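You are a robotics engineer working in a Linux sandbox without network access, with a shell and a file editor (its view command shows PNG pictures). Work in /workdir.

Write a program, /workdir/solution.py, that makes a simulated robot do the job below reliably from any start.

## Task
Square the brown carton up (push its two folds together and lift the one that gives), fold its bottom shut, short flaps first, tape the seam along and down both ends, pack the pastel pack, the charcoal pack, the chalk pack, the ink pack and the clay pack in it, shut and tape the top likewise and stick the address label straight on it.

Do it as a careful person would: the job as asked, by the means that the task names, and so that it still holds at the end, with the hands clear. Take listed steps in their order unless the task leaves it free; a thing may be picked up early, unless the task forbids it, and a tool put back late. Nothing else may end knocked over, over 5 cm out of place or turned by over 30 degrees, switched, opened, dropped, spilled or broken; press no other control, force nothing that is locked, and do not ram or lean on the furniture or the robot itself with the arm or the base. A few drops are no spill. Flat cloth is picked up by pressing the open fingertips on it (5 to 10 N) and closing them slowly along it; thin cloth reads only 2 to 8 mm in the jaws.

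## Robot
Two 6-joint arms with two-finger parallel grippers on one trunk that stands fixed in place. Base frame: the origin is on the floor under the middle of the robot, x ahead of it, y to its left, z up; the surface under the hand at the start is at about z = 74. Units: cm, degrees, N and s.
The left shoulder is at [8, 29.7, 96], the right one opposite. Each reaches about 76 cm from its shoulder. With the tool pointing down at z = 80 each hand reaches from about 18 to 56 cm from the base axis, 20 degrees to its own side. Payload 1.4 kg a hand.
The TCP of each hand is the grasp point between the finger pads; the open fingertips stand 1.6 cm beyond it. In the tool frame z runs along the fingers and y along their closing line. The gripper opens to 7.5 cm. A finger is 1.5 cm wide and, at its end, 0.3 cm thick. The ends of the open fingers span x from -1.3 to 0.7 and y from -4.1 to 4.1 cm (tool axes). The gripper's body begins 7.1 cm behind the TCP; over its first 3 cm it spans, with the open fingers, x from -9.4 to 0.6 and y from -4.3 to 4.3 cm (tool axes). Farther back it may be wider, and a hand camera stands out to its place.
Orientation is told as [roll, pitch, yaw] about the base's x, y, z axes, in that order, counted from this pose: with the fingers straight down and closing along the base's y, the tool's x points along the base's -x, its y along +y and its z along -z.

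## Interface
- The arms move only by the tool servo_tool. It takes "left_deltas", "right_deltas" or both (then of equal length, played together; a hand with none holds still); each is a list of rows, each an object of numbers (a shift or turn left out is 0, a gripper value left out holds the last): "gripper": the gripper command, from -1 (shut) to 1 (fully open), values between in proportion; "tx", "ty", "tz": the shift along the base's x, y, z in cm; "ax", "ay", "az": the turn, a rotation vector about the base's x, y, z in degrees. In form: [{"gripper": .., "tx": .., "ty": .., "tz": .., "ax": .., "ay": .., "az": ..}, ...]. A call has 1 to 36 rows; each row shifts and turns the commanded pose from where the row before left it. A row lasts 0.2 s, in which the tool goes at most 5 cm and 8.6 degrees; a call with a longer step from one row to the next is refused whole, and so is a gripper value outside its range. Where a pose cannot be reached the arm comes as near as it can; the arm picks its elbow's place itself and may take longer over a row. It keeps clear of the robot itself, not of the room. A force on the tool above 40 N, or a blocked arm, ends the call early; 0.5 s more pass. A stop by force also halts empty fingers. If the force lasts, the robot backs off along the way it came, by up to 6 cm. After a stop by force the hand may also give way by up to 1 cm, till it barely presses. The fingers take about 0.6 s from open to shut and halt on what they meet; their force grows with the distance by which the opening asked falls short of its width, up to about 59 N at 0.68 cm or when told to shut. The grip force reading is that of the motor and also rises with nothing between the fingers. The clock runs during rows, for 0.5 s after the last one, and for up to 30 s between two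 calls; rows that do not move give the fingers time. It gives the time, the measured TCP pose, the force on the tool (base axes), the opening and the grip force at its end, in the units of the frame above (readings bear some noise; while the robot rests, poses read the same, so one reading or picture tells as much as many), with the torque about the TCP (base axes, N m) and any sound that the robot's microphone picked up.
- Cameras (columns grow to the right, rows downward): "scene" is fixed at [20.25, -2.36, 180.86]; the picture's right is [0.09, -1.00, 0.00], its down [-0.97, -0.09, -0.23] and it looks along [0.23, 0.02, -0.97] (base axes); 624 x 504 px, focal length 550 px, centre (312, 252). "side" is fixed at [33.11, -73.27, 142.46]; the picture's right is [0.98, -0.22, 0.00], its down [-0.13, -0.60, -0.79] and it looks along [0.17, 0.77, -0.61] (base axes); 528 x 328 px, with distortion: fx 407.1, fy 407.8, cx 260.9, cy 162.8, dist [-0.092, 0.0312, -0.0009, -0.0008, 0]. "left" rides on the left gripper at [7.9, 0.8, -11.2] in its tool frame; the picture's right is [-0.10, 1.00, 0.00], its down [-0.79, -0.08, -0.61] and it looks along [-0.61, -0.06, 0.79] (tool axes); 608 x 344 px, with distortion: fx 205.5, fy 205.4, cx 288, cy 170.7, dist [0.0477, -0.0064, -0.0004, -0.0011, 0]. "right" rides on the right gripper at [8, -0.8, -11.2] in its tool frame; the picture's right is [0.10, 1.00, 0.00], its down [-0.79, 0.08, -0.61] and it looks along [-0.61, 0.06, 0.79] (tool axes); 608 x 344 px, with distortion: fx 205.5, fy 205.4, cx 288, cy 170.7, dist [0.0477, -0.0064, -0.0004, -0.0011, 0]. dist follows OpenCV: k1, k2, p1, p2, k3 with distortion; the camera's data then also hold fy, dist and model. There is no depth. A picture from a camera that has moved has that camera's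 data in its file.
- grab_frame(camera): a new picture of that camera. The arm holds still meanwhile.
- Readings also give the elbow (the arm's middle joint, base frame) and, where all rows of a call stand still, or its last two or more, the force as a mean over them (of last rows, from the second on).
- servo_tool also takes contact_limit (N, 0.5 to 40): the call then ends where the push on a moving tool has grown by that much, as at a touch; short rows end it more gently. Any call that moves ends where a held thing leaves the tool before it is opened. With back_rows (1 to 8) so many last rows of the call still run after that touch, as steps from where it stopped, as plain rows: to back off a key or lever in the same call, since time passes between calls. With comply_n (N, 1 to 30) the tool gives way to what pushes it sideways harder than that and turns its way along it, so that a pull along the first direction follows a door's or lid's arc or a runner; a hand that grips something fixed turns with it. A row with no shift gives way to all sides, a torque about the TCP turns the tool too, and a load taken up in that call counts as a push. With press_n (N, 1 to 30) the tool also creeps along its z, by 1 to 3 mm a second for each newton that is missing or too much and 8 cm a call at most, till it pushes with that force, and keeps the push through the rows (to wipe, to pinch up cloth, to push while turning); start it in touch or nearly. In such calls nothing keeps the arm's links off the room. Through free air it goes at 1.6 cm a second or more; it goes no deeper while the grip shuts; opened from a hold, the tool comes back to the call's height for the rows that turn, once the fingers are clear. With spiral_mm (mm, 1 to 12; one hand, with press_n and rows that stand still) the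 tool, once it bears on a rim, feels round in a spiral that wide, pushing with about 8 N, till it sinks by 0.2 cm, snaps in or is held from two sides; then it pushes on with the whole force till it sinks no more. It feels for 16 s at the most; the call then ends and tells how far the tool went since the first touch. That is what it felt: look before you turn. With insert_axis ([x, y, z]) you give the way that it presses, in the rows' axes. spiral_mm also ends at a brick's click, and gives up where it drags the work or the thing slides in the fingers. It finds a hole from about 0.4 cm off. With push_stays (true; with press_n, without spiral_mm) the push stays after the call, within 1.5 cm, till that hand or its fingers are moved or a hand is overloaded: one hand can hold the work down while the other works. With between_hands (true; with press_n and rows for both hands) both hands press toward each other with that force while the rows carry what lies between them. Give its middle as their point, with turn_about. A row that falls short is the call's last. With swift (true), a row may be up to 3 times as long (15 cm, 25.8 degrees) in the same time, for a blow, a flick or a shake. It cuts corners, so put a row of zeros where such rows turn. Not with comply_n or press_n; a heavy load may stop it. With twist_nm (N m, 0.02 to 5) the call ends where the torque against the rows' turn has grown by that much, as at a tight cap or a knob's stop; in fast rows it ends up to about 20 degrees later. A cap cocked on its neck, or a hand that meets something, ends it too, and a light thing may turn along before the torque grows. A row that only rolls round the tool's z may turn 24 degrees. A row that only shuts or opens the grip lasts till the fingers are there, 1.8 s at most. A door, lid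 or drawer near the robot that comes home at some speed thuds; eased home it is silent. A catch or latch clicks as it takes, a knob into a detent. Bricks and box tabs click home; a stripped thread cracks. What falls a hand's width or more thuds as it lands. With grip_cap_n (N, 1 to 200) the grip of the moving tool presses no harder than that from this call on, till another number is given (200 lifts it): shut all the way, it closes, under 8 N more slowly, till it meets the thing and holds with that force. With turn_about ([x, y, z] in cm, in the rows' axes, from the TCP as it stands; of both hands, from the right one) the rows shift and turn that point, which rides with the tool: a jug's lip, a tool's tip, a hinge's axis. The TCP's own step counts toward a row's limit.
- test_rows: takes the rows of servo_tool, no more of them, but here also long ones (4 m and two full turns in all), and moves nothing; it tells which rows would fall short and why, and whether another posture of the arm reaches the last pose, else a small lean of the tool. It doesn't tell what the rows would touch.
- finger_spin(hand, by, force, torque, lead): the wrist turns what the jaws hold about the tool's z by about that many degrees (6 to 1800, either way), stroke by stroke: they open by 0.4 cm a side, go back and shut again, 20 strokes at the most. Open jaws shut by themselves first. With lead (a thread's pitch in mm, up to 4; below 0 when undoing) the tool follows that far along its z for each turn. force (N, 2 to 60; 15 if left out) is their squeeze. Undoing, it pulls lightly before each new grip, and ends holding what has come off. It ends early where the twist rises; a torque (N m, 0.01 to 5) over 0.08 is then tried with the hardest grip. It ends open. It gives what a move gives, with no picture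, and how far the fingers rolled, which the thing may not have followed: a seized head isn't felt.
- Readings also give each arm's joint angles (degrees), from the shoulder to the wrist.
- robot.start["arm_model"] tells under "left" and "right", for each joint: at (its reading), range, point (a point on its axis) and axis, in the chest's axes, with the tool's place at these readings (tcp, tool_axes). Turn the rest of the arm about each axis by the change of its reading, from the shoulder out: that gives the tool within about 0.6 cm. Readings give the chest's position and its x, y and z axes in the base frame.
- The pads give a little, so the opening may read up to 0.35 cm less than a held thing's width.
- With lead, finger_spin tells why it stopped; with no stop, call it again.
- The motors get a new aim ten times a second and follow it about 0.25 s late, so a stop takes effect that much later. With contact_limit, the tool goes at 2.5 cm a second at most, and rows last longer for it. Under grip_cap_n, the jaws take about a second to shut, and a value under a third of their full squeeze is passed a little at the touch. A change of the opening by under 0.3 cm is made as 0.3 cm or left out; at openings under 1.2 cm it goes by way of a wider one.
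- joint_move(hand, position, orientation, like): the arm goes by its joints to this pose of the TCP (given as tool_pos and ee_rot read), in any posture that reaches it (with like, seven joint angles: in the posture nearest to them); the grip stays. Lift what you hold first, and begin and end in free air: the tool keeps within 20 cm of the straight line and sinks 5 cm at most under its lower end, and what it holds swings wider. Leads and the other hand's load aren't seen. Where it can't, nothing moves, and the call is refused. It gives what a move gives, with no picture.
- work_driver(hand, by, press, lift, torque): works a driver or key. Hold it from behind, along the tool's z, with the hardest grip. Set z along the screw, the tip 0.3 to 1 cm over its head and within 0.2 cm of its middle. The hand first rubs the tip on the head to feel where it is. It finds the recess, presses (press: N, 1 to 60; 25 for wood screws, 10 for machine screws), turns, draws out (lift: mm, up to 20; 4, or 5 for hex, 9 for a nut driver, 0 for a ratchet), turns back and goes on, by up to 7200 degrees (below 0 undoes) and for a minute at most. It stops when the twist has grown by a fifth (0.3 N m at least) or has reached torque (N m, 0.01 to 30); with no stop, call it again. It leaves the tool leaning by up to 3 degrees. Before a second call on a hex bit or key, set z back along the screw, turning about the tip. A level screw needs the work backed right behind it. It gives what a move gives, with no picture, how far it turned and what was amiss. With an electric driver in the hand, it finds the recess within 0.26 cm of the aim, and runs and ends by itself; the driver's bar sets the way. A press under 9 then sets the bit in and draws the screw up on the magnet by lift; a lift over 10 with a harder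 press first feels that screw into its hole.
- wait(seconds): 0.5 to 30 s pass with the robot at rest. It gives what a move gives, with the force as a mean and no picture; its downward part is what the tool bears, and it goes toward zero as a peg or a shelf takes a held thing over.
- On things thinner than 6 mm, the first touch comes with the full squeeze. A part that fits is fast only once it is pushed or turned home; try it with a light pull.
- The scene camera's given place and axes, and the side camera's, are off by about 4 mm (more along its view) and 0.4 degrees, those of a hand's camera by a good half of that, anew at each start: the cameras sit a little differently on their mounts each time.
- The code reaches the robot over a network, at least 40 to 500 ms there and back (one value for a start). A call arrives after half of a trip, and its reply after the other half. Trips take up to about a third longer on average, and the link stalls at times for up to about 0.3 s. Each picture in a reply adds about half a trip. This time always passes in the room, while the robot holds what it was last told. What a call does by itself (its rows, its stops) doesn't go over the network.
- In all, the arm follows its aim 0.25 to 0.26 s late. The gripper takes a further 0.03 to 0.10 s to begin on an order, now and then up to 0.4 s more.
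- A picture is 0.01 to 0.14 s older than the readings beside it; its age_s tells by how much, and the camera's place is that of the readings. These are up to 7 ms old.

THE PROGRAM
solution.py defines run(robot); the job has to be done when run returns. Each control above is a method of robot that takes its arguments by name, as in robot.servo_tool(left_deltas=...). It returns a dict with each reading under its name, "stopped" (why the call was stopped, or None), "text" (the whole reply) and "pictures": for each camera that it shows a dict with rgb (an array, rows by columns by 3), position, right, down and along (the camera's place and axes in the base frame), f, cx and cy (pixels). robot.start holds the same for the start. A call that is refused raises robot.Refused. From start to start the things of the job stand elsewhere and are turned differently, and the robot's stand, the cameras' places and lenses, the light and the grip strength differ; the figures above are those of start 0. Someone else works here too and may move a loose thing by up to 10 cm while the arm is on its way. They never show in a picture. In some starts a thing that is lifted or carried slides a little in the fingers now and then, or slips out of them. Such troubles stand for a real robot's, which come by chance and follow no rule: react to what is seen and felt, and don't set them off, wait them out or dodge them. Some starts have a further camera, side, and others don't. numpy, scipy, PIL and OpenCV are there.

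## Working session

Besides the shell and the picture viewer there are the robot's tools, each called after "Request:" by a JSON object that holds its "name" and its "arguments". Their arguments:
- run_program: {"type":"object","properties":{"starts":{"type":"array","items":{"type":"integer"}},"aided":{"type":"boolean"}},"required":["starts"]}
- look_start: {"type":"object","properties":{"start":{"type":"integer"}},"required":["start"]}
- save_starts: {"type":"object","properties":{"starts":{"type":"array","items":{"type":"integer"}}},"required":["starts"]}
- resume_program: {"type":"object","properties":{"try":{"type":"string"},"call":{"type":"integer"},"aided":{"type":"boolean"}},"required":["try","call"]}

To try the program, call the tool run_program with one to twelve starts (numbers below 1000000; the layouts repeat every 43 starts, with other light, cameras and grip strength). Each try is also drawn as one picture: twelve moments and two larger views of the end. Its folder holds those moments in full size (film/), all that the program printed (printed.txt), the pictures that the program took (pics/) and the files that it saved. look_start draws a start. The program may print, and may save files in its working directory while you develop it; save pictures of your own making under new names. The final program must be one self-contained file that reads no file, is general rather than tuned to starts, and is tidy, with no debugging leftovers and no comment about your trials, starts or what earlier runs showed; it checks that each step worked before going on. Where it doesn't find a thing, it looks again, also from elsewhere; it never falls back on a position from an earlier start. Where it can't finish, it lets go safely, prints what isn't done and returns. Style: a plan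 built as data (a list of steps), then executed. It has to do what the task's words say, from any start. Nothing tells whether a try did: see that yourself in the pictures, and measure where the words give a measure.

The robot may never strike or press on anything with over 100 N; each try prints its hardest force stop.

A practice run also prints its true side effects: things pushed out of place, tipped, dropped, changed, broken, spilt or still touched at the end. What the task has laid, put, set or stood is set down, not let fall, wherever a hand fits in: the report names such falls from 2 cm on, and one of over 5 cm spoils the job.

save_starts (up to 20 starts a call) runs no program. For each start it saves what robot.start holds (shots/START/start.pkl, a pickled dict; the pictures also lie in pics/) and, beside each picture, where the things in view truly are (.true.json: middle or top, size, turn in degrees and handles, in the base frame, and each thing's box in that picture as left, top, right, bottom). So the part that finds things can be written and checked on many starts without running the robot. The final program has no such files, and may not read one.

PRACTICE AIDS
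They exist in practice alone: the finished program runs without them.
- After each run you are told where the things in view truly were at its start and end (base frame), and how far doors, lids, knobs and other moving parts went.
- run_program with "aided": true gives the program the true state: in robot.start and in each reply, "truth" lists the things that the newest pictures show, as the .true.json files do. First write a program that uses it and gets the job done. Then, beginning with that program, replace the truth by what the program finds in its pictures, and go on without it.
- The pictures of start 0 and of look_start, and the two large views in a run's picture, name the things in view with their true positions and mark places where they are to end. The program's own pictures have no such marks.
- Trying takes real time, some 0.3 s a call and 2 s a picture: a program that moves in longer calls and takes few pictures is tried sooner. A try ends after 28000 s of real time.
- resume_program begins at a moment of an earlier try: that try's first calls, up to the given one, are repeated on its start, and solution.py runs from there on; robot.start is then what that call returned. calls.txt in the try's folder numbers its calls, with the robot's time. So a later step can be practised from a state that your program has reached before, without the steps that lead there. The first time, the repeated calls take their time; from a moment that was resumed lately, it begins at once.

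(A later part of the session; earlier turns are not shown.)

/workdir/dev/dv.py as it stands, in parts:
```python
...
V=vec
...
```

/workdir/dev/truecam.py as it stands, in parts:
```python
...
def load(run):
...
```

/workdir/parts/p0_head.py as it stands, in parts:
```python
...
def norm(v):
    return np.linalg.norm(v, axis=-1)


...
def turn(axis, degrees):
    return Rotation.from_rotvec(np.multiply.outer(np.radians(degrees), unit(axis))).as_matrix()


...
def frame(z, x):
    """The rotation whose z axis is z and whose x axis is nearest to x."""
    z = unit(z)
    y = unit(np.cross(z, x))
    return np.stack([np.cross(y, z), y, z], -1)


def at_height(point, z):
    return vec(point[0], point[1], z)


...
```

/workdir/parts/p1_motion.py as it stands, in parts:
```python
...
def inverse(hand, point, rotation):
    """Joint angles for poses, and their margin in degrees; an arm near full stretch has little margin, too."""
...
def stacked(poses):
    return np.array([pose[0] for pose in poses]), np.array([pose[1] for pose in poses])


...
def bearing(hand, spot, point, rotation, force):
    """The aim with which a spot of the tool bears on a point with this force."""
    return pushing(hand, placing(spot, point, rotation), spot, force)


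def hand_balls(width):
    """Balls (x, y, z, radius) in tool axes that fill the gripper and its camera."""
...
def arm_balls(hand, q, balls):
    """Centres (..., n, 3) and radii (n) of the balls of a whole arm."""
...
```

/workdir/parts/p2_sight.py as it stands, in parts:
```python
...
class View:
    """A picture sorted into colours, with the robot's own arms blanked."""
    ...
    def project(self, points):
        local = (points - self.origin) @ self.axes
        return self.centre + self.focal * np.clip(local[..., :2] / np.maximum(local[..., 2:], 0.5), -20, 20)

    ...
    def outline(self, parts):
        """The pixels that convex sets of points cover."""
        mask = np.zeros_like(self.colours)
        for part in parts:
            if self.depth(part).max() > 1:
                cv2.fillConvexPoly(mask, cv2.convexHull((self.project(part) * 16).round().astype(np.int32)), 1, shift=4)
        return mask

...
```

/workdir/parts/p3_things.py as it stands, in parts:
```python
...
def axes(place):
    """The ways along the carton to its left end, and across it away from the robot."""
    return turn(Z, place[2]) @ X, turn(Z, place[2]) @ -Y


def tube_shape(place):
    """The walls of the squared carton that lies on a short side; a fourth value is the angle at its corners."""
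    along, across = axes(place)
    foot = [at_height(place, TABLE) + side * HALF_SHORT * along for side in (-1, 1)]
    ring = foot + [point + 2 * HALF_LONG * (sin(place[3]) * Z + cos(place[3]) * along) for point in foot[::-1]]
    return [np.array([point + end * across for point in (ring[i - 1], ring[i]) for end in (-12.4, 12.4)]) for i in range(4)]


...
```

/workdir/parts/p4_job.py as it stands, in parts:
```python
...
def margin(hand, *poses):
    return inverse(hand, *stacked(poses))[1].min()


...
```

Request:
{"name": "run_program", "arguments": {"starts": [39,14,0,10], "aided": true}}

```text
start 39: the program ran to its end; ended at 189 s after 105 calls; force stops 0; side effects: none; picture: runs/089_start39/film.png
truly, at the start (base frame, cm): brown carton middle [33.1, 3.2, 74.2], turned -80.0 degrees; pastel pack middle [41.2, 26.0, 75.2], turned -178.0 degrees; brown carton inside top [28.7, 2.5, 81.8], turned -80.0 degrees; charcoal pack middle [30.7, 37.0, 75.1], turned 94.0 degrees; chalk pack middle [55.1, 13.8, 75.4], turned -60.0 degrees; ink pack middle [63.8, 33.4, 76.0], turned -92.0 degrees; clay pack middle [63.3, 2.5, 75.2], turned -75.0 degrees; address label middle [68.5, -21.7, 81.5], turned -100.0 degrees; brown carton front bottom flap middle [24.3, 1.8, 74.2], turned to 0.0 degrees (shut 90.0, open 0.0); brown carton left bottom flap middle [24.1, 5.3, 74.8], turned to 0.0 degrees (shut 90.0, open 0.0); brown carton back bottom flap middle [26.8, -13.0, 75.1], turned to 0.0 degrees (shut 90.0, open 0.0); brown carton left wall middle [32.5, 6.7, 74.8], turned to 2.0 degrees (shut 90.0, open 0.0); brown carton back wall middle [35.6, -11.5, 75.1], turned to 178.0 degrees (shut 90.0, open 0.0); brown carton right bottom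 flap middle [27.8, -16.4, 74.4], turned to -0.0 degrees (shut 90.0, open 0.0); brown carton right wall middle [36.2, -15.0, 74.4], turned to 2.0 degrees (shut 90.0, open 0.0); brown carton front top flap middle [41.8, 4.7, 74.2], turned to 0.0 degrees (shut 90.0, open 0.0)
truly, at the end (base frame, cm): brown carton middle [37.8, -1.3, 89.5], turned 103.0 degrees; pastel pack middle [41.2, 26.0, 75.2], turned -178.0 degrees; brown carton inside top [33.5, -2.4, 81.9], turned 103.0 degrees; charcoal pack middle [30.7, 37.0, 75.1], turned 94.0 degrees; chalk pack middle [55.1, 13.8, 75.4], turned -60.0 degrees; ink pack middle [63.8, 33.4, 76.0], turned -92.0 degrees; clay pack middle [63.3, 2.5, 75.2], turned -75.0 degrees; address label middle [68.5, -21.7, 81.5], turned -100.0 degrees; brown carton front bottom flap middle [29.2, -3.4, 89.5], turned to 0.0 degrees (shut 90.0, open 0.0); brown carton left bottom flap middle [32.2, -14.5, 81.9], turned to 0.1 degrees (shut 90.0, open 0.0); brown carton front top flap middle [46.4, 0.7, 89.5], turned to 0.0 degrees (shut 90.0, open 0.0); brown carton right bottom flap middle [27.0, 7.2, 81.9], turned to 0.1 degrees (shut 90.0, open 0.0); brown carton left wall middle [40.5, -12.5, 81.9], turned to 92.4 degrees (shut 90.0, open 0.0); brown carton right wall middle [35.3, 9.2, 81.8], turned to 92.4 degrees (shut 90.0, open 0.0); brown carton back bottom flap middle [29.3, -4.0, 74.2], turned to -0.0 degrees (shut 90.0, open 0.0); brown carton back wall middle [38.0, -2.0, 74.2], turned to 87.6 degrees (shut 90.0, open 0.0)
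truly, parts that move: brown carton front bottom flap turns from 90 (shut) to 0 (open) degrees: 0 at the start, 0 to 0 on the way, 0 at the end; brown carton left bottom flap turns from 90 (shut) to 0 (open) degrees: 0 at the start, 0 to 0.1 on the way, 0.1 at the end; brown carton back bottom flap turns from 90 (shut) to 0 (open) degrees: 0 at the start, 0 to 0 on the way, -0 at the end; brown carton left wall turns from 90 (shut) to 0 (open) degrees: 2 at the start, 2 to 135 on the way, 92.4 at the end; brown carton back wall turns from 90 (shut) to 0 (open) degrees: 178 at the start, 45 to 178 on the way, 87.6 at the end; brown carton right bottom flap turns from 90 (shut) to 0 (open) degrees: -0 at the start, -0 to 0.1 on the way, 0.1 at the end; brown carton right wall turns from 90 (shut) to 0 (open) degrees: 2 at the start, 2 to 95.4 on the way, 92.4 at the end; brown carton front top flap turns from 90 (shut) to 0 (open) degrees: 0 at the start, 0 to 0 on the way, 0 at the end

start 14: the program ran to its end; ended at 491 s after 348 calls; force stops 0; side effects: parcel back bottom is still touched; parcel gun is still touched; picture: runs/089_start14/film.png
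truly, at the start (base frame, cm): brown carton middle [40.5, 5.5, 74.2], turned -90.0 degrees; pastel pack middle [41.9, 34.0, 75.2], turned 176.0 degrees; brown carton inside top [36.0, 5.5, 81.8], turned -90.0 degrees; charcoal pack middle [29.4, 36.5, 75.1], turned -10.0 degrees; chalk pack middle [49.9, 24.0, 75.4], turned 163.0 degrees; ink pack middle [63.9, 35.6, 76.0], turned 16.0 degrees; clay pack middle [57.9, 13.8, 75.2], turned -103.0 degrees; address label middle [64.5, -21.0, 81.5], turned -90.0 degrees; brown carton back bottom flap middle [31.6, -9.5, 75.1], turned to 0.0 degrees (shut 90.0, open 0.0); brown carton front bottom flap middle [31.6, 5.5, 74.2], turned to 0.0 degrees (shut 90.0, open 0.0); brown carton back wall middle [40.5, -9.5, 75.1], turned to 178.0 degrees (shut 90.0, open 0.0); brown carton left bottom flap middle [32.0, 9.0, 74.8], turned to 0.0 degrees (shut 90.0, open 0.0); brown carton right wall middle [40.5, -13.0, 74.4], turned to 2.0 degrees (shut 90.0, open 0.0); brown carton left wall middle [40.5, 9.0, 74.8], turned to 2.0 degrees (shut 90.0, open 0.0); brown carton back top flap middle [49.4, -9.5, 75.1], turned to 0.0 degrees (shut 90.0, open 0.0); brown carton left top flap middle [49.0, 9.0, 74.8], turned to 0.0 degrees (shut 90.0, open 0.0)
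truly, at the end (base frame, cm): brown carton middle [36.7, -7.8, 86.6], turned -24.0 degrees; pastel pack middle [41.9, 34.0, 75.2], turned 176.0 degrees; brown carton inside top [39.8, -0.8, 91.1], turned -24.0 degrees; charcoal pack middle [29.4, 36.5, 75.1], turned -10.0 degrees; chalk pack middle [49.9, 24.0, 75.4], turned 163.0 degrees; ink pack middle [63.9, 35.6, 76.0], turned 16.0 degrees; clay pack middle [57.9, 13.8, 75.2], turned -103.0 degrees; address label middle [64.5, -21.0, 81.5], turned -90.0 degrees; brown carton back bottom flap middle [42.0, 2.5, 91.7], turned to 90.5 degrees (shut 90.0, open 0.0); brown carton right bottom flap middle [46.9, -3.8, 90.8], turned to 97.2 degrees (shut 90.0, open 0.0); red tape gun middle [20.1, 9.4, 102.9], turned -31.0 degrees; brown carton back wall middle [43.5, 6.0, 86.6], turned to 92.5 degrees (shut 90.0, open 0.0); brown carton left bottom flap middle [33.3, 2.0, 90.7], turned to 99.9 degrees (shut 90.0, open 0.0); brown carton front bottom flap middle [36.7, -7.7, 95.5], turned to 1.3 degrees (shut 90.0, open 0.0); brown carton right wall middle [50.3, -5.5, 86.6], turned to 87.5 degrees (shut 90.0, open 0.0); brown carton left wall middle [29.9, 3.7, 86.6], turned to 87.5 degrees (shut 90.0, open 0.0)
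truly, parts that move: brown carton back bottom flap turns from 90 (shut) to 0 (open) degrees: 0 at the start, 0 to 90.6 on the way, 90.5 at the end; brown carton front bottom flap turns from 90 (shut) to 0 (open) degrees: 0 at the start, -0.7 to 7 on the way, 1.3 at the end; brown carton back wall turns from 90 (shut) to 0 (open) degrees: 178 at the start, 45 to 178 on the way, 92.5 at the end; brown carton left bottom flap turns from 90 (shut) to 0 (open) degrees: 0 at the start, -11.5 to 164.3 on the way, 99.9 at the end; brown carton right wall turns from 90 (shut) to 0 (open) degrees: 2 at the start, 2 to 95.6 on the way, 87.5 at the end; brown carton left wall turns from 90 (shut) to 0 (open) degrees: 2 at the start, 2 to 135 on the way, 87.5 at the end; brown carton back top flap turns from 90 (shut) to 0 (open) degrees: 0 at the start, -1.9 to 8.5 on the way, 5.5 at the end; brown carton left top flap turns from 90 (shut) to 0 (open) degrees: 0 at the start, 0 to 0.1 on the way, 0 at the end

start 0: the program ran to its end; ended at 473 s after 255 calls; force stops 0; side effects: parcel back bottom is still touched; parcel gun is still touched; picture: runs/089_start0/film.png
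truly, at the start (base frame, cm): brown carton middle [40.0, 3.1, 74.2], turned -71.0 degrees; pastel pack middle [39.6, 21.8, 75.2], turned 4.0 degrees; brown carton inside top [35.7, 1.7, 81.8], turned -71.0 degrees; charcoal pack middle [43.1, 32.9, 75.1], turned -98.0 degrees; chalk pack middle [54.7, 28.4, 75.4], turned 76.0 degrees; ink pack middle [65.8, 21.6, 76.0], turned -104.0 degrees; clay pack middle [65.0, 12.6, 75.2], turned 78.0 degrees; address label middle [71.5, -22.8, 81.5], turned -119.0 degrees; brown carton back bottom flap middle [36.4, -13.9, 75.1], turned to 0.0 degrees (shut 90.0, open 0.0); brown carton front bottom flap middle [31.5, 0.2, 74.2], turned to 0.0 degrees (shut 90.0, open 0.0); brown carton right bottom flap middle [37.9, -17.1, 74.4], turned to -0.0 degrees (shut 90.0, open 0.0); brown carton left bottom flap middle [30.8, 3.7, 74.8], turned to 0.0 degrees (shut 90.0, open 0.0); brown carton back wall middle [44.8, -11.1, 75.1], turned to 178.0 degrees (shut 90.0, open 0.0); brown carton right wall middle [45.9, -14.4, 74.4], turned to 2.0 degrees (shut 90.0, open 0.0); brown carton left wall middle [38.8, 6.4, 74.8], turned to 2.0 degrees (shut 90.0, open 0.0); brown carton left top flap middle [46.9, 9.2, 74.8], turned to 0.0 degrees (shut 90.0, open 0.0)
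truly, at the end (base frame, cm): brown carton middle [37.4, -6.1, 87.4], turned -24.0 degrees; pastel pack middle [39.6, 21.8, 75.2], turned 4.0 degrees; brown carton inside top [40.7, 1.1, 91.4], turned -24.0 degrees; charcoal pack middle [43.1, 32.9, 75.1], turned -98.0 degrees; chalk pack middle [54.7, 28.4, 75.4], turned 76.0 degrees; ink pack middle [65.8, 21.6, 76.0], turned -104.0 degrees; clay pack middle [65.0, 12.6, 75.2], turned 78.0 degrees; address label middle [71.5, -22.8, 81.5], turned -119.0 degrees; brown carton left bottom flap middle [34.2, 3.9, 90.9], turned to 100.0 degrees (shut 90.0, open 0.0); red tape gun middle [37.8, -39.4, 82.6], turned 46.0 degrees; brown carton left wall middle [30.7, 5.3, 86.9], turned to 87.4 degrees (shut 90.0, open 0.0); brown carton back bottom flap middle [43.2, 5.0, 93.8], turned to 57.1 degrees (shut 90.0, open 0.0); brown carton back wall middle [44.3, 7.6, 86.5], turned to 92.6 degrees (shut 90.0, open 0.0); brown carton front bottom flap middle [37.8, -5.4, 96.2], turned to 4.3 degrees (shut 90.0, open 0.0); brown carton left top flap middle [30.5, 4.9, 78.4], turned to 0.6 degrees (shut 90.0, open 0.0); brown carton right bottom flap middle [47.8, -2.0, 91.0], turned to 98.4 degrees (shut 90.0, open 0.0)
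truly, parts that move: brown carton back bottom flap turns from 90 (shut) to 0 (open) degrees: 0 at the start, 0 to 90.6 on the way, 57.1 at the end; brown carton front bottom flap turns from 90 (shut) to 0 (open) degrees: 0 at the start, -0.9 to 21 on the way, 4.3 at the end; brown carton right bottom flap turns from 90 (shut) to 0 (open) degrees: -0 at the start, -0 to 166.6 on the way, 98.4 at the end; brown carton left bottom flap turns from 90 (shut) to 0 (open) degrees: 0 at the start, -9.4 to 166.4 on the way, 100 at the end; brown carton back wall turns from 90 (shut) to 0 (open) degrees: 178 at the start, 45 to 178 on the way, 92.6 at the end; brown carton right wall turns from 90 (shut) to 0 (open) degrees: 2 at the start, 2 to 92.5 on the way, 87.4 at the end; brown carton left wall turns from 90 (shut) to 0 (open) degrees: 2 at the start, 2 to 135 on the way, 87.4 at the end; brown carton left top flap turns from 90 (shut) to 0 (open) degrees: 0 at the start, 0 to 0.6 on the way, 0.6 at the end

start 10: the program ran to its end; ended at 376 s after 248 calls; force stops 0; side effects: none; picture: runs/089_start10/film.png
truly, at the start (base frame, cm): pastel pack middle [45.5, 27.9, 75.2], turned -41.0 degrees; brown carton inside top [46.0, 10.5, 81.8], turned -90.0 degrees; charcoal pack middle [39.3, 36.5, 75.1], turned 92.0 degrees; chalk pack middle [70.9, 8.3, 75.4], turned -44.0 degrees; ink pack middle [67.8, 23.8, 76.0], turned 157.0 degrees; clay pack middle [72.0, 36.3, 75.2], turned 91.0 degrees; address label middle [74.5, -16.0, 81.5], turned -90.0 degrees; brown carton back bottom flap middle [41.6, -4.5, 75.1], turned to 0.0 degrees (shut 90.0, open 0.0); brown carton right bottom flap middle [42.0, -8.0, 74.4], turned to -0.0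 degrees (shut 90.0, open 0.0); brown carton back wall middle [50.5, -4.5, 75.1], turned to 178.0 degrees (shut 90.0, open 0.0); brown carton right wall middle [50.5, -8.0, 74.4], turned to 2.0 degrees (shut 90.0, open 0.0); brown carton front bottom flap middle [41.6, 10.5, 74.2], turned to 0.0 degrees (shut 90.0, open 0.0); brown carton left bottom flap middle [42.0, 14.0, 74.8], turned to 0.0 degrees (shut 90.0, open 0.0); red tape gun middle [52.4, -24.6, 76.9], turned 2.0 degrees; brown carton right top flap middle [59.0, -8.0, 74.4], turned to -0.0 degrees (shut 90.0, open 0.0); brown carton back top flap middle [59.4, -4.5, 75.1], turned to 0.0 degrees (shut 90.0, open 0.0)
truly, at the end (base frame, cm): brown carton middle [34.8, -3.7, 86.6], turned -62.0 degrees; pastel pack middle [45.5, 28.1, 75.2], turned -41.0 degrees; brown carton inside top [41.6, -0.1, 91.1], turned -62.0 degrees; charcoal pack middle [39.3, 36.5, 75.1], turned 92.0 degrees; chalk pack middle [70.9, 8.3, 75.4], turned -44.0 degrees; ink pack middle [67.8, 23.8, 76.0], turned 157.0 degrees; clay pack middle [72.0, 36.3, 75.2], turned 91.0 degrees; address label middle [74.5, -16.0, 81.5], turned -90.0 degrees; brown carton front bottom flap middle [36.0, -3.1, 95.3], turned to 20.8 degrees (shut 90.0, open 0.0); brown carton back bottom flap middle [45.8, 1.8, 93.9], turned to 53.3 degrees (shut 90.0, open 0.0); brown carton left bottom flap middle [38.1, 6.3, 91.1], turned to 93.4 degrees (shut 90.0, open 0.0); brown carton back wall middle [48.5, 3.3, 86.6], turned to 91.1 degrees (shut 90.0, open 0.0); brown carton right bottom flap middle [45.2, -6.7, 90.7], turned to 99.1 degrees (shut 90.0, open 0.0); brown carton left wall middle [36.4, 9.6, 86.6], turned to 88.9 degrees (shut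 90.0, open 0.0); brown carton right wall middle [46.9, -10.1, 86.6], turned to 88.9 degrees (shut 90.0, open 0.0); brown carton front top flap middle [34.7, -3.8, 77.8], turned to -0.4 degrees (shut 90.0, open 0.0)
truly, parts that move: brown carton back bottom flap turns from 90 (shut) to 0 (open) degrees: 0 at the start, 0 to 90.4 on the way, 53.3 at the end; brown carton right bottom flap turns from 90 (shut) to 0 (open) degrees: -0 at the start, -0 to 166.6 on the way, 99.1 at the end; brown carton back wall turns from 90 (shut) to 0 (open) degrees: 178 at the start, 45 to 178 on the way, 91.1 at the end; brown carton right wall turns from 90 (shut) to 0 (open) degrees: 2 at the start, 2 to 94.4 on the way, 88.9 at the end; brown carton front bottom flap turns from 90 (shut) to 0 (open) degrees: 0 at the start, 0 to 39 on the way, 20.8 at the end; brown carton left bottom flap turns from 90 (shut) to 0 (open) degrees: 0 at the start, -9.6 to 156.9 on the way, 93.4 at the end; brown carton right top flap turns from 90 (shut) to 0 (open) degrees: -0 at the start, -0 to 1.3 on the way, 1.3 at the end; brown carton back top flap turns from 90 (shut) to 0 (open) degrees: 0 at the start, -1.5 to 18.6 on the way, 18.6 at the end
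```

```bash
cd /workdir/runs; grep -h "errors\|lifted\|Failed" 089*/log.txt | cut -c1-150; echo; tail -n 12 089_start39/log.txt | head -6| cut -c1-170; echo; sed -n '/===== 9/,/===== 10/p' 089_start14/log.txt | cut -c1-130 | awk 'NR%2==0' | sed 's/ 86.6//;s/shear //'; echo;  grep " near \| far " 089_start10/log.txt | cut -c1-130 | awk 'NR%4==1'| sed 's/ 86.6//;s/shear //'
```

```text
[20 t43] errors [ 1.  -0.1  0.8 -0.1  2.6  0.7  0.2 -0.4  0. ] 81.0 
[38 t78] errors [-0.4 -0.4 -0.1 -1.4  0.5  3.8 -1.2 -0.4  0.1] 82.8 
[50 t96] lifted | handle [0.5 0.7 0.2] centre-handle [ 9.4  1.7 -0.3]
[244 t455] lifted | handle [ 1.7  0.1 -0.3] centre-handle [9.4 1.8 0.6]
    raise Failed(f"the move was stopped: {stop}")
dv.Failed: the move was stopped: stopped in row 2 (left hand): the held thing left the tool; the commanded pose is now the measured one
[20 t40] errors [-0.5  0.4  0.2  1.1  0.2 -3.1  1.  -0.8 -0.1] 87.9 
[38 t73] errors [-1.3  0.6  0.2  1.5 -2.4  3.3  0.9 -0.5  0. ] 91.6 
[49 t88] lifted | handle [-0.5  0.3 -0.2] centre-handle [ 9.4  1.6 -0.3]
    raise Failed("the long flaps jammed on the short ones")
dv.Failed: the long flaps jammed on the short ones
[20 t38] errors [ 0.4  0.4 -0.2 -0.8  1.9  0.6 -0.5  0.5  0.3] 83.7 
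[38 t70] errors [ 0.1  0.4  0.2  1.2  0.4 -1.2  0.3  0.5  0.2] 87.5 
[49 t83] lifted | handle [-0.1 -0.3  0.1] centre-handle [ 9.4  1.6 -0.3]
[277 t409] lifted | handle [ 0.7 -0.1 -0.4] centre-handle [9.4 1.7 0.4]
    raise Failed(f"the move was stopped: {stop}")
dv.Failed: the move was stopped: out of reach
[20 t37] errors [ 0.3 -0.5  0.1  2.2  2.   0.   0.2  0.  -0.2] 67.3 
[38 t68] errors [-0.  -0.9  0.  -2.6  2.2  2.6 -1.7  0.5 -0.4] 79.8 
[49 t82] lifted | handle [ 0.8 -0.2  0. ] centre-handle [ 9.4  1.8 -0.2]
    raise Failed("the fingers missed the flap")
dv.Failed: the fingers missed the flap

  File "/workdir/dev/dv.py", line 63, in logged
    try: yield
         ^^^^^
  File "solution.py", line 5, in run
    g=DRig(robot); run_plan(g,0,99)
                   ~~~~~~~~^^^^^^^^

   route left [173] clearance [-0.   3.3  7.4 11.4 11.7  9.   6.   3.4  2.2  1.5  0.7]
[179 t292] far 36 45 4.4 -0.1 6.6 5.5 | c [39.2 -3.2 86.8] yaw 107 92 bb36 lb98 rb94
[183 t295] far 58 51 4.7 -0.0 7.8 6.6 | c [37.5 -2.9 86.8] yaw 109 92 bb36 fb4 lb98 rb94
[187 t297] far 68 70 5.5 0.0 10.4 7.2 | c [36.8 -3.  86.8] yaw 110 92 bb65 fb5 lb98 rb94
   route right [193] clearance [ 1.8  4.5  7.7 10.9 10.   7.6  5.   3.4  2.9  1.5  0.9]
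[199 t313] near 64 67 4.5 -0.7 3.3 4.6 | c [41.8  0.8] yaw 118 87 bb75 lb131 rb93
[203 t316] near 83 77 4.1 -0.9 4.5 5.8 | c [42.   0.8] yaw 118 87 bb74 fb4 lb131 rb93
[207 t318] near 83 74 3.7 -0.5 7.6 7.2 | c [42.4  1.1] yaw 118 88 bb72 fb7 ft-4 lb131 rb93
[211 t321] near 83 75 3.5 -0.4 11.1 7.2 | c [42.7  1.1] yaw 119 88 bb71 fb7 ft-6 lb130 rb93
[215 t323] near 83 75 3.6 -0.3 12.0 7.2 | c [42.8  1.2] yaw 119 88 bb70 fb7 ft-7 lb130 rb93
[219 t325] near 83 76 3.7 -0.2 12.0 7.2 | c [42.8  1.1] yaw 119 88 bb70 fb7 ft-7 lb130 rb93
[223 t327] near 83 77 3.7 -0.1 12.0 7.2 | c [42.9  1. ] yaw 119 88 bb70 fb7 ft-7 lb130 rb93
[227 t330] near 83 77 3.8 -0.0 12.0 7.2 | c [42.9  1. ] yaw 119 88 bb70 fb7 ft-7 lb130 rb93
[231 t332] near 83 77 3.8 -0.0 12.0 7.2 | c [42.9  1. ] yaw 119 88 bb70 fb7 ft-7 lb130 rb93
[235 t334] near 83 77 3.8 -0.0 12.0 7.2 | c [42.9  1. ] yaw 120 88 bb70 fb7 ft-7 lb130 rb93
[239 t336] near 83 77 3.8 -0.0 12.0 7.2 | c [42.9  1. ] yaw 120 88 bb70 fb7 ft-7 lb130 rb93
[243 t339] near 83 77 3.8 0.0 12.0 7.2 | c [43.   1. ] yaw 120 88 bb70 fb7 ft-7 lb130 rb93
CHECKPOINT 09 call 249 t 353.8

[176 t312] far 25 25 4.1 0.2 6 4.7 | c [40.8 -1.7 86.8] yaw 106 91 bb26 lb94 rb99
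[184 t318] far 63 59 4.8 0.2 9.1 7.2 | c [37.8 -1.  86.8] yaw 110 92 bb37 fb5 lb94 rb99
[198 t335] near 25 2 4.7 -0.9 6 5.0 | c [39.6 -0.4] yaw 109 92 bb90 fb15 lb94 rb99
[206 t342] near 49 48 5.2 -0.2 10.8 5.9 | c [42.1 -0.  86.4] yaw 117 92 bb90 fb34 lb94 rb99
[214 t347] near 65 56 4.5 -0.0 12.0 7.2 | c [42.1 -0.  86.4] yaw 117 92 bb90 fb39 lb94 rb99
[222 t353] near 67 57 4.4 0.0 12.0 7.2 | c [42.2 -0.  86.4] yaw 117 92 bb90 fb39 lb94 rb99
[230 t358] near 67 57 4.4 0.0 12.0 7.2 | c [42.2 -0.  86.4] yaw 117 92 bb90 fb39 lb94 rb99
[238 t364] near 67 57 4.4 0.0 12.0 7.2 | c [42.2 -0.  86.4] yaw 117 92 bb90 fb39 lb94 rb99
```

```bash
cd /workdir/dev; export OMP_NUM_THREADS=1; cat > t_x.py <<'E'
from dv import *
def aim(hand,place,cr,ang,F,lean,tilt,S,off=0,r=5.6):
    along,across=axes(place); end,out=SIDE[hand]*along,SIDE[hand]*across; fl=lambda a:cos(a)*Z-sin(a)*out
    R=turn(along,-tilt)@frame(-sin(lean)*end-cos(lean)*Z,end)
    return bearing(hand,FACE,at_height(place,cr+.35)+HALF_SHORT*out+S*end+r*fl(ang)-(.5+off)*fl(ang+90),R,F*(fl(ang+90)-min(.3,cos(ang)/max(sin(ang),.01))*fl(ang)))
ST=[(0,0,2.5),(0,0,0),(15,5,0),(30,8,0),(45,9,0),(60,10,0),(75,10,0),(90,12,0)]
C=[(V(x,y,yaw),cr) for x,y,yaw in((39.5,0,105),(41,-2,108),(43.5,2,102),(40.5,2,105),(40.5,0,90),(42,0,90)) for cr in (91.3,84.3) if not(yaw==90 and cr>90)]
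for hand in SIDE:
  for lean in (46,52,58):
    print(hand,lean,' '.join('%d:%d'%(t,min(margin(hand,*[aim(hand,p,cr,a,F,lean,t,2,o) for a,F,o in ST]) for p,cr in C)) for t in(-10,0,10,20,30,40)))
for lean in (46,52,58):
  for S in (1.5,2,2.5):
    g=[]
    for p,cr in C[:2]:
        B={h:arm_balls(h,inverse(h,*stacked([aim(h,p,cr,a,F,lean,t,S,o) for a,F,o in ST]))[0],hand_balls(0)) for h,t in(('left',15),('right',5))}
        g.append((norm(B['left'][0][:,:,None]-B['right'][0][:,None])-B['left'][1][:,None]-B['right'][1]).min((1,2)))
    print(lean,S,np.min(g,0).round(1))
E
python3 t_x.py; grep -v "seek\|SOUND" ../runs/089_start39/log.txt | sed -n '/upright/,/Traceback/p' | cut -c1-150; grep "seek tube" ../runs/089_start39/log.txt; grep -v "seek\|SOUND" ../runs/089_start0/log.txt | sed -n '/===== 11/,/Traceback/p' | cut -c1-150 | tail -8
```

```text
left 46 -10:0 0:6 10:14 20:22 30:30 40:29
left 52 -10:0 0:9 10:18 20:26 30:31 40:26
left 58 -10:4 0:12 10:20 20:28 30:28 40:24
right 46 -10:8 0:19 10:29 20:35 30:28 40:19
right 52 -10:9 0:21 10:31 20:31 30:24 40:17
right 58 -10:9 0:21 10:29 20:26 30:20 40:14
46 1.5 [11.4  7.2  4.3  3.9  4.4  4.9  5.   5.7]
46 2 [11.9  7.9  5.1  4.9  5.4  5.9  5.9  6.6]
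46 2.5 [12.4  8.6  6.   5.9  6.4  6.9  6.9  7.6]
52 1.5 [12.9  9.1  6.5  5.8  6.3  7.   7.1  7.8]
52 2 [13.5  9.9  7.4  6.7  7.3  8.   8.1  8.7]
52 2.5 [14.1 10.7  8.1  7.7  8.3  9.   9.   9.7]
58 1.5 [14.6 11.2  7.2  6.2  7.2  8.2  8.6  9.4]
58 2 [15.2 12.1  7.9  7.2  8.1  9.2  9.5 10.4]
58 2.5 [15.9 12.9  8.6  8.1  9.1 10.1 10.4 11.3]
[88 t139] upright 2.3 | c [39.9  0.3 86.3] yaw 104 shear 95 
[94 t168] bent | c [40.4 -6.5 81.6] yaw 106 shear 135 
[97 t173] bent | c [37.9 -1.7 81.8] yaw 103 shear 92 
CHECKPOINT 05 call 99 t 175.1
===== 6 stand it bottom up
[105 t188] pinched 0.0 | c [37.9 -1.6 81.8] yaw 103 shear 92 
Traceback (most recent call last):
[99 t175] seek tube [ 36.4   2.5 103.9 105.2] err [-1.5  4.1  0.9] shear 92 
[102 t184] seek tube [ 36.3   2.3 103.2 105. ] err [-1.6  4.   0.2] shear 92 
===== 11 tape the bottom
[242 t452] gun taken 2.2 | c [41.   0.5 86.6] yaw 149 shear 87 bb53 fb4 lb100
[244 t455] lifted | handle [ 1.7  0.1 -0.3] centre-handle [9.4 1.8 0.6]
   !! [255] stopped in row 2 (left hand): the held thing left the tool; the commanded pose is now the measured one
[255]  l t473.0 p[32.8  8.5 94.2] e[ 5.8 -2.7  7.5] r[ -7. -17.   0.] m46 F[-2.6  1.8  5. ] w3.88
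[255]  r t473.0 p[ 34.9 -44.9  81.9] e[-1.7 -0.6 -2.7] r[-4.  6. -0.] m30 F[-0.2 -0.5 -2.9] w2.17
Traceback (most recent call last):
```

```bash
cd /workdir/dev; export OMP_NUM_THREADS=1; ls ../runs/089_start39/*s05*.png ../runs/089_start39/*s06*.png | tail -5; cat > t_x.py <<'E'
from dv import *
class R_(Job):
    def __init__(s,d): s.reading=d['r']; s.errors=d['errors']
ims=[]
fs=sorted(glob.glob('../runs/089_start39/p0*_s0[56]_scene.pkl'))[-2:]
for f in fs:
    d=pickle.load(open(f,'rb')); v=View(d['P'],R_(d)); im=v.rgb[:,:,::-1].copy(); im[v.colours==HIDDEN]//=2
    for p,c in ((V(36.4,2.5,103.9,105),(0,0,255)),(V(37.9,-1.6,103,88),(0,255,0))):
        for cn in cv2.findContours(v.outline(tube_shape(p)),cv2.RETR_LIST,cv2.CHAIN_APPROX_NONE)[0]: cv2.polylines(im,[cn],True,c,1)
    c=v.project(V(38,0,85)).astype(int); ims.append(cv2.resize(im[max(c[1]-130,0):c[1]+130,c[0]-140:c[0]+140],(560,520)))
cv2.imwrite('../v/m.png',np.hstack(ims))
E
python3 t_x.py
```

```text
../runs/089_start39/p022_s05_scene.png
../runs/089_start39/p023_s05_scene.png
../runs/089_start39/p024_s05_scene.png
../runs/089_start39/p025_s06_scene.png
```

View /workdir/v/m.png

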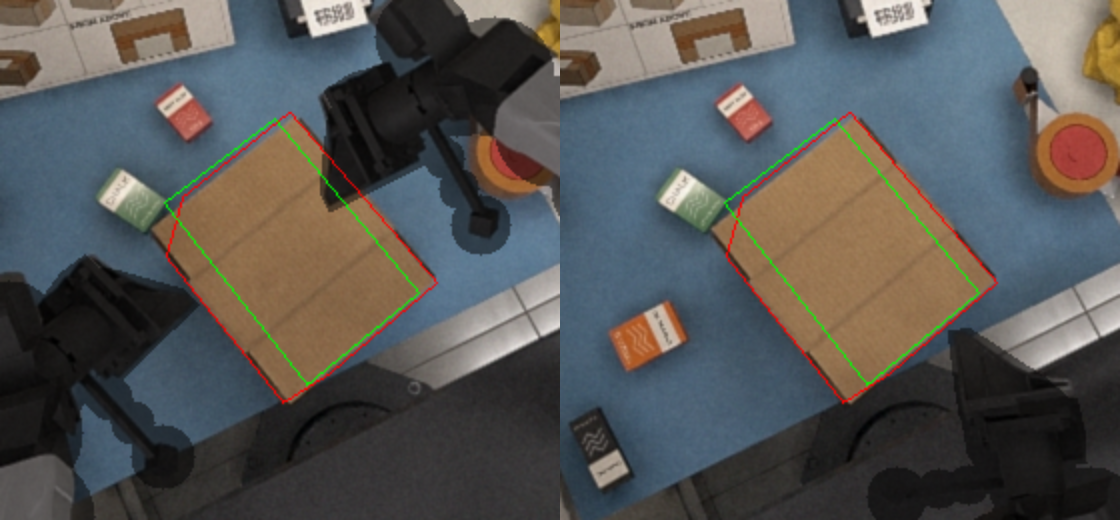

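```bash
cd /workdir/runs; for n in 39 14 0 10; do sed -n '/===== 5/,/===== 6/p' 089_start$n/log.txt | grep "opening\|upright\|bent\|straddled\|gaps\|seek tube" | cut -c1-120 | sed 's/^\[[0-9]* t[0-9]*\] //;s/yaw //;s/shear //' | tr '\n' ';'; echo; echo; done; ls 089_start39/film
```

```text
gaps 17 [37.1 37.4 37.3 37.2 35.7] | c [34.4 -3.6 80.4] 101 34 ;straddled 0.2 | c [34.2 -4.7 75.2] 102 6 ;gaps 14 [36.9 36.1 36.  35.8] | c [34.4 -5.  80.6] 100 36 ;opening 50 | c [35.3 -5.1 83.8] 101 58 ;opening 65 | c [37.6 -2.1 85.4] 103 73 ;opening 80 | c [39.4  1.7 86.2] 102 88 ;upright 2.3 | c [39.9  0.3 86.3] 104 95 ;bent | c [40.4 -6.5 81.6] 106 135 ;bent | c [37.9 -1.7 81.8] 103 92 ;seek tube [ 36.4   2.5 103.9 105.2] err [-1.5  4.1  0.9] 92 ;

gaps 17 [37.1 37.2 37.1 37.  35.7] | c [40.2 -0.9 79.9] 90 31 ;straddled 0.2 | c [41.  -2.  75.2] 89 6 ;gaps 11 [36.9 36.  35.6] | c [41.1 -2.1 80.6] 92 36 ;opening 50 | c [41.  -2.9 83.6] 94 56 ;opening 65 | c [40.1 -0.6 85.6] 96 74 ;opening 80 | c [39.8  1.5 86.4] 99 88 ;upright 2.3 | c [40.2 -0.2 86.4] 100 96 ;bent | c [40.8 -6.8 81.8] 104 135 ;bent | c [38.6  3.2 85.2] 104 100 ;seek tube [ 38.    5.5 102.9  93.3] err [-0.3  1.1 -0.1] 94 ;

gaps 17 [37.1 37.2 37.1 37.  35.6] | c [42.1 -3.2 80.1] 109 32 ;straddled 0.0 | c [42.5 -4.6 75.2] 109 6 ;gaps 8 [36.9 35.9] | c [42.5 -5.  80.4] 108 34 ;opening 50 | c [42.7 -4.9 83. ] 106 52 ;opening 65 | c [41.7 -1.7 84.3] 105 63 ;opening 80 | c [40.4  2.4 85.6] 100 82 ;upright 2.0 | c [40.8  0.  85.4] 100 92 ;bent | c [42.2 -6.4 81.9] 102 135 ;bent | c [40.   2.6 85.3] 102 97 ;seek tube [ 39.8   2.5 101.8  90.8] err [-0.2 -0.7 -0.2] 94 ;

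gaps 17 [36.7 36.8 36.6 36.4 35.1] | c [50.3  4.4 79.8] 91 31 ;straddled 0.8 | c [51.   0.8 75.1] 89 4 ;gaps 8 [40.1 37. ] | c [50.9  1.3 81.1] 90 38 ;opening 50 | c [48.8  0.8 84.2] 93 63 ;opening 65 | c [44.5  1.8 85. ] 97 76 ;opening 80 | c [42.   2.6 85.4] 95 88 ;upright -0.7 | c [41.7  1.7 85.3] 99 93 ;bent | c [42.9 -4.5 81.8] 99 135 ;bent | c [41.5  8.8 84.2] 95 118 ;seek tube [41.4  5.3 94.7 73.1] err [ 0.2 -5.6 -0.3] 109 ;

00_0s.png
01_19s.png
02_37s.png
03_58s.png
04_76s.png
05_90s.png
06_110s.png
07_124s.png
08_137s.png
09_169s.png
10_175s.png
11_189s.png
```

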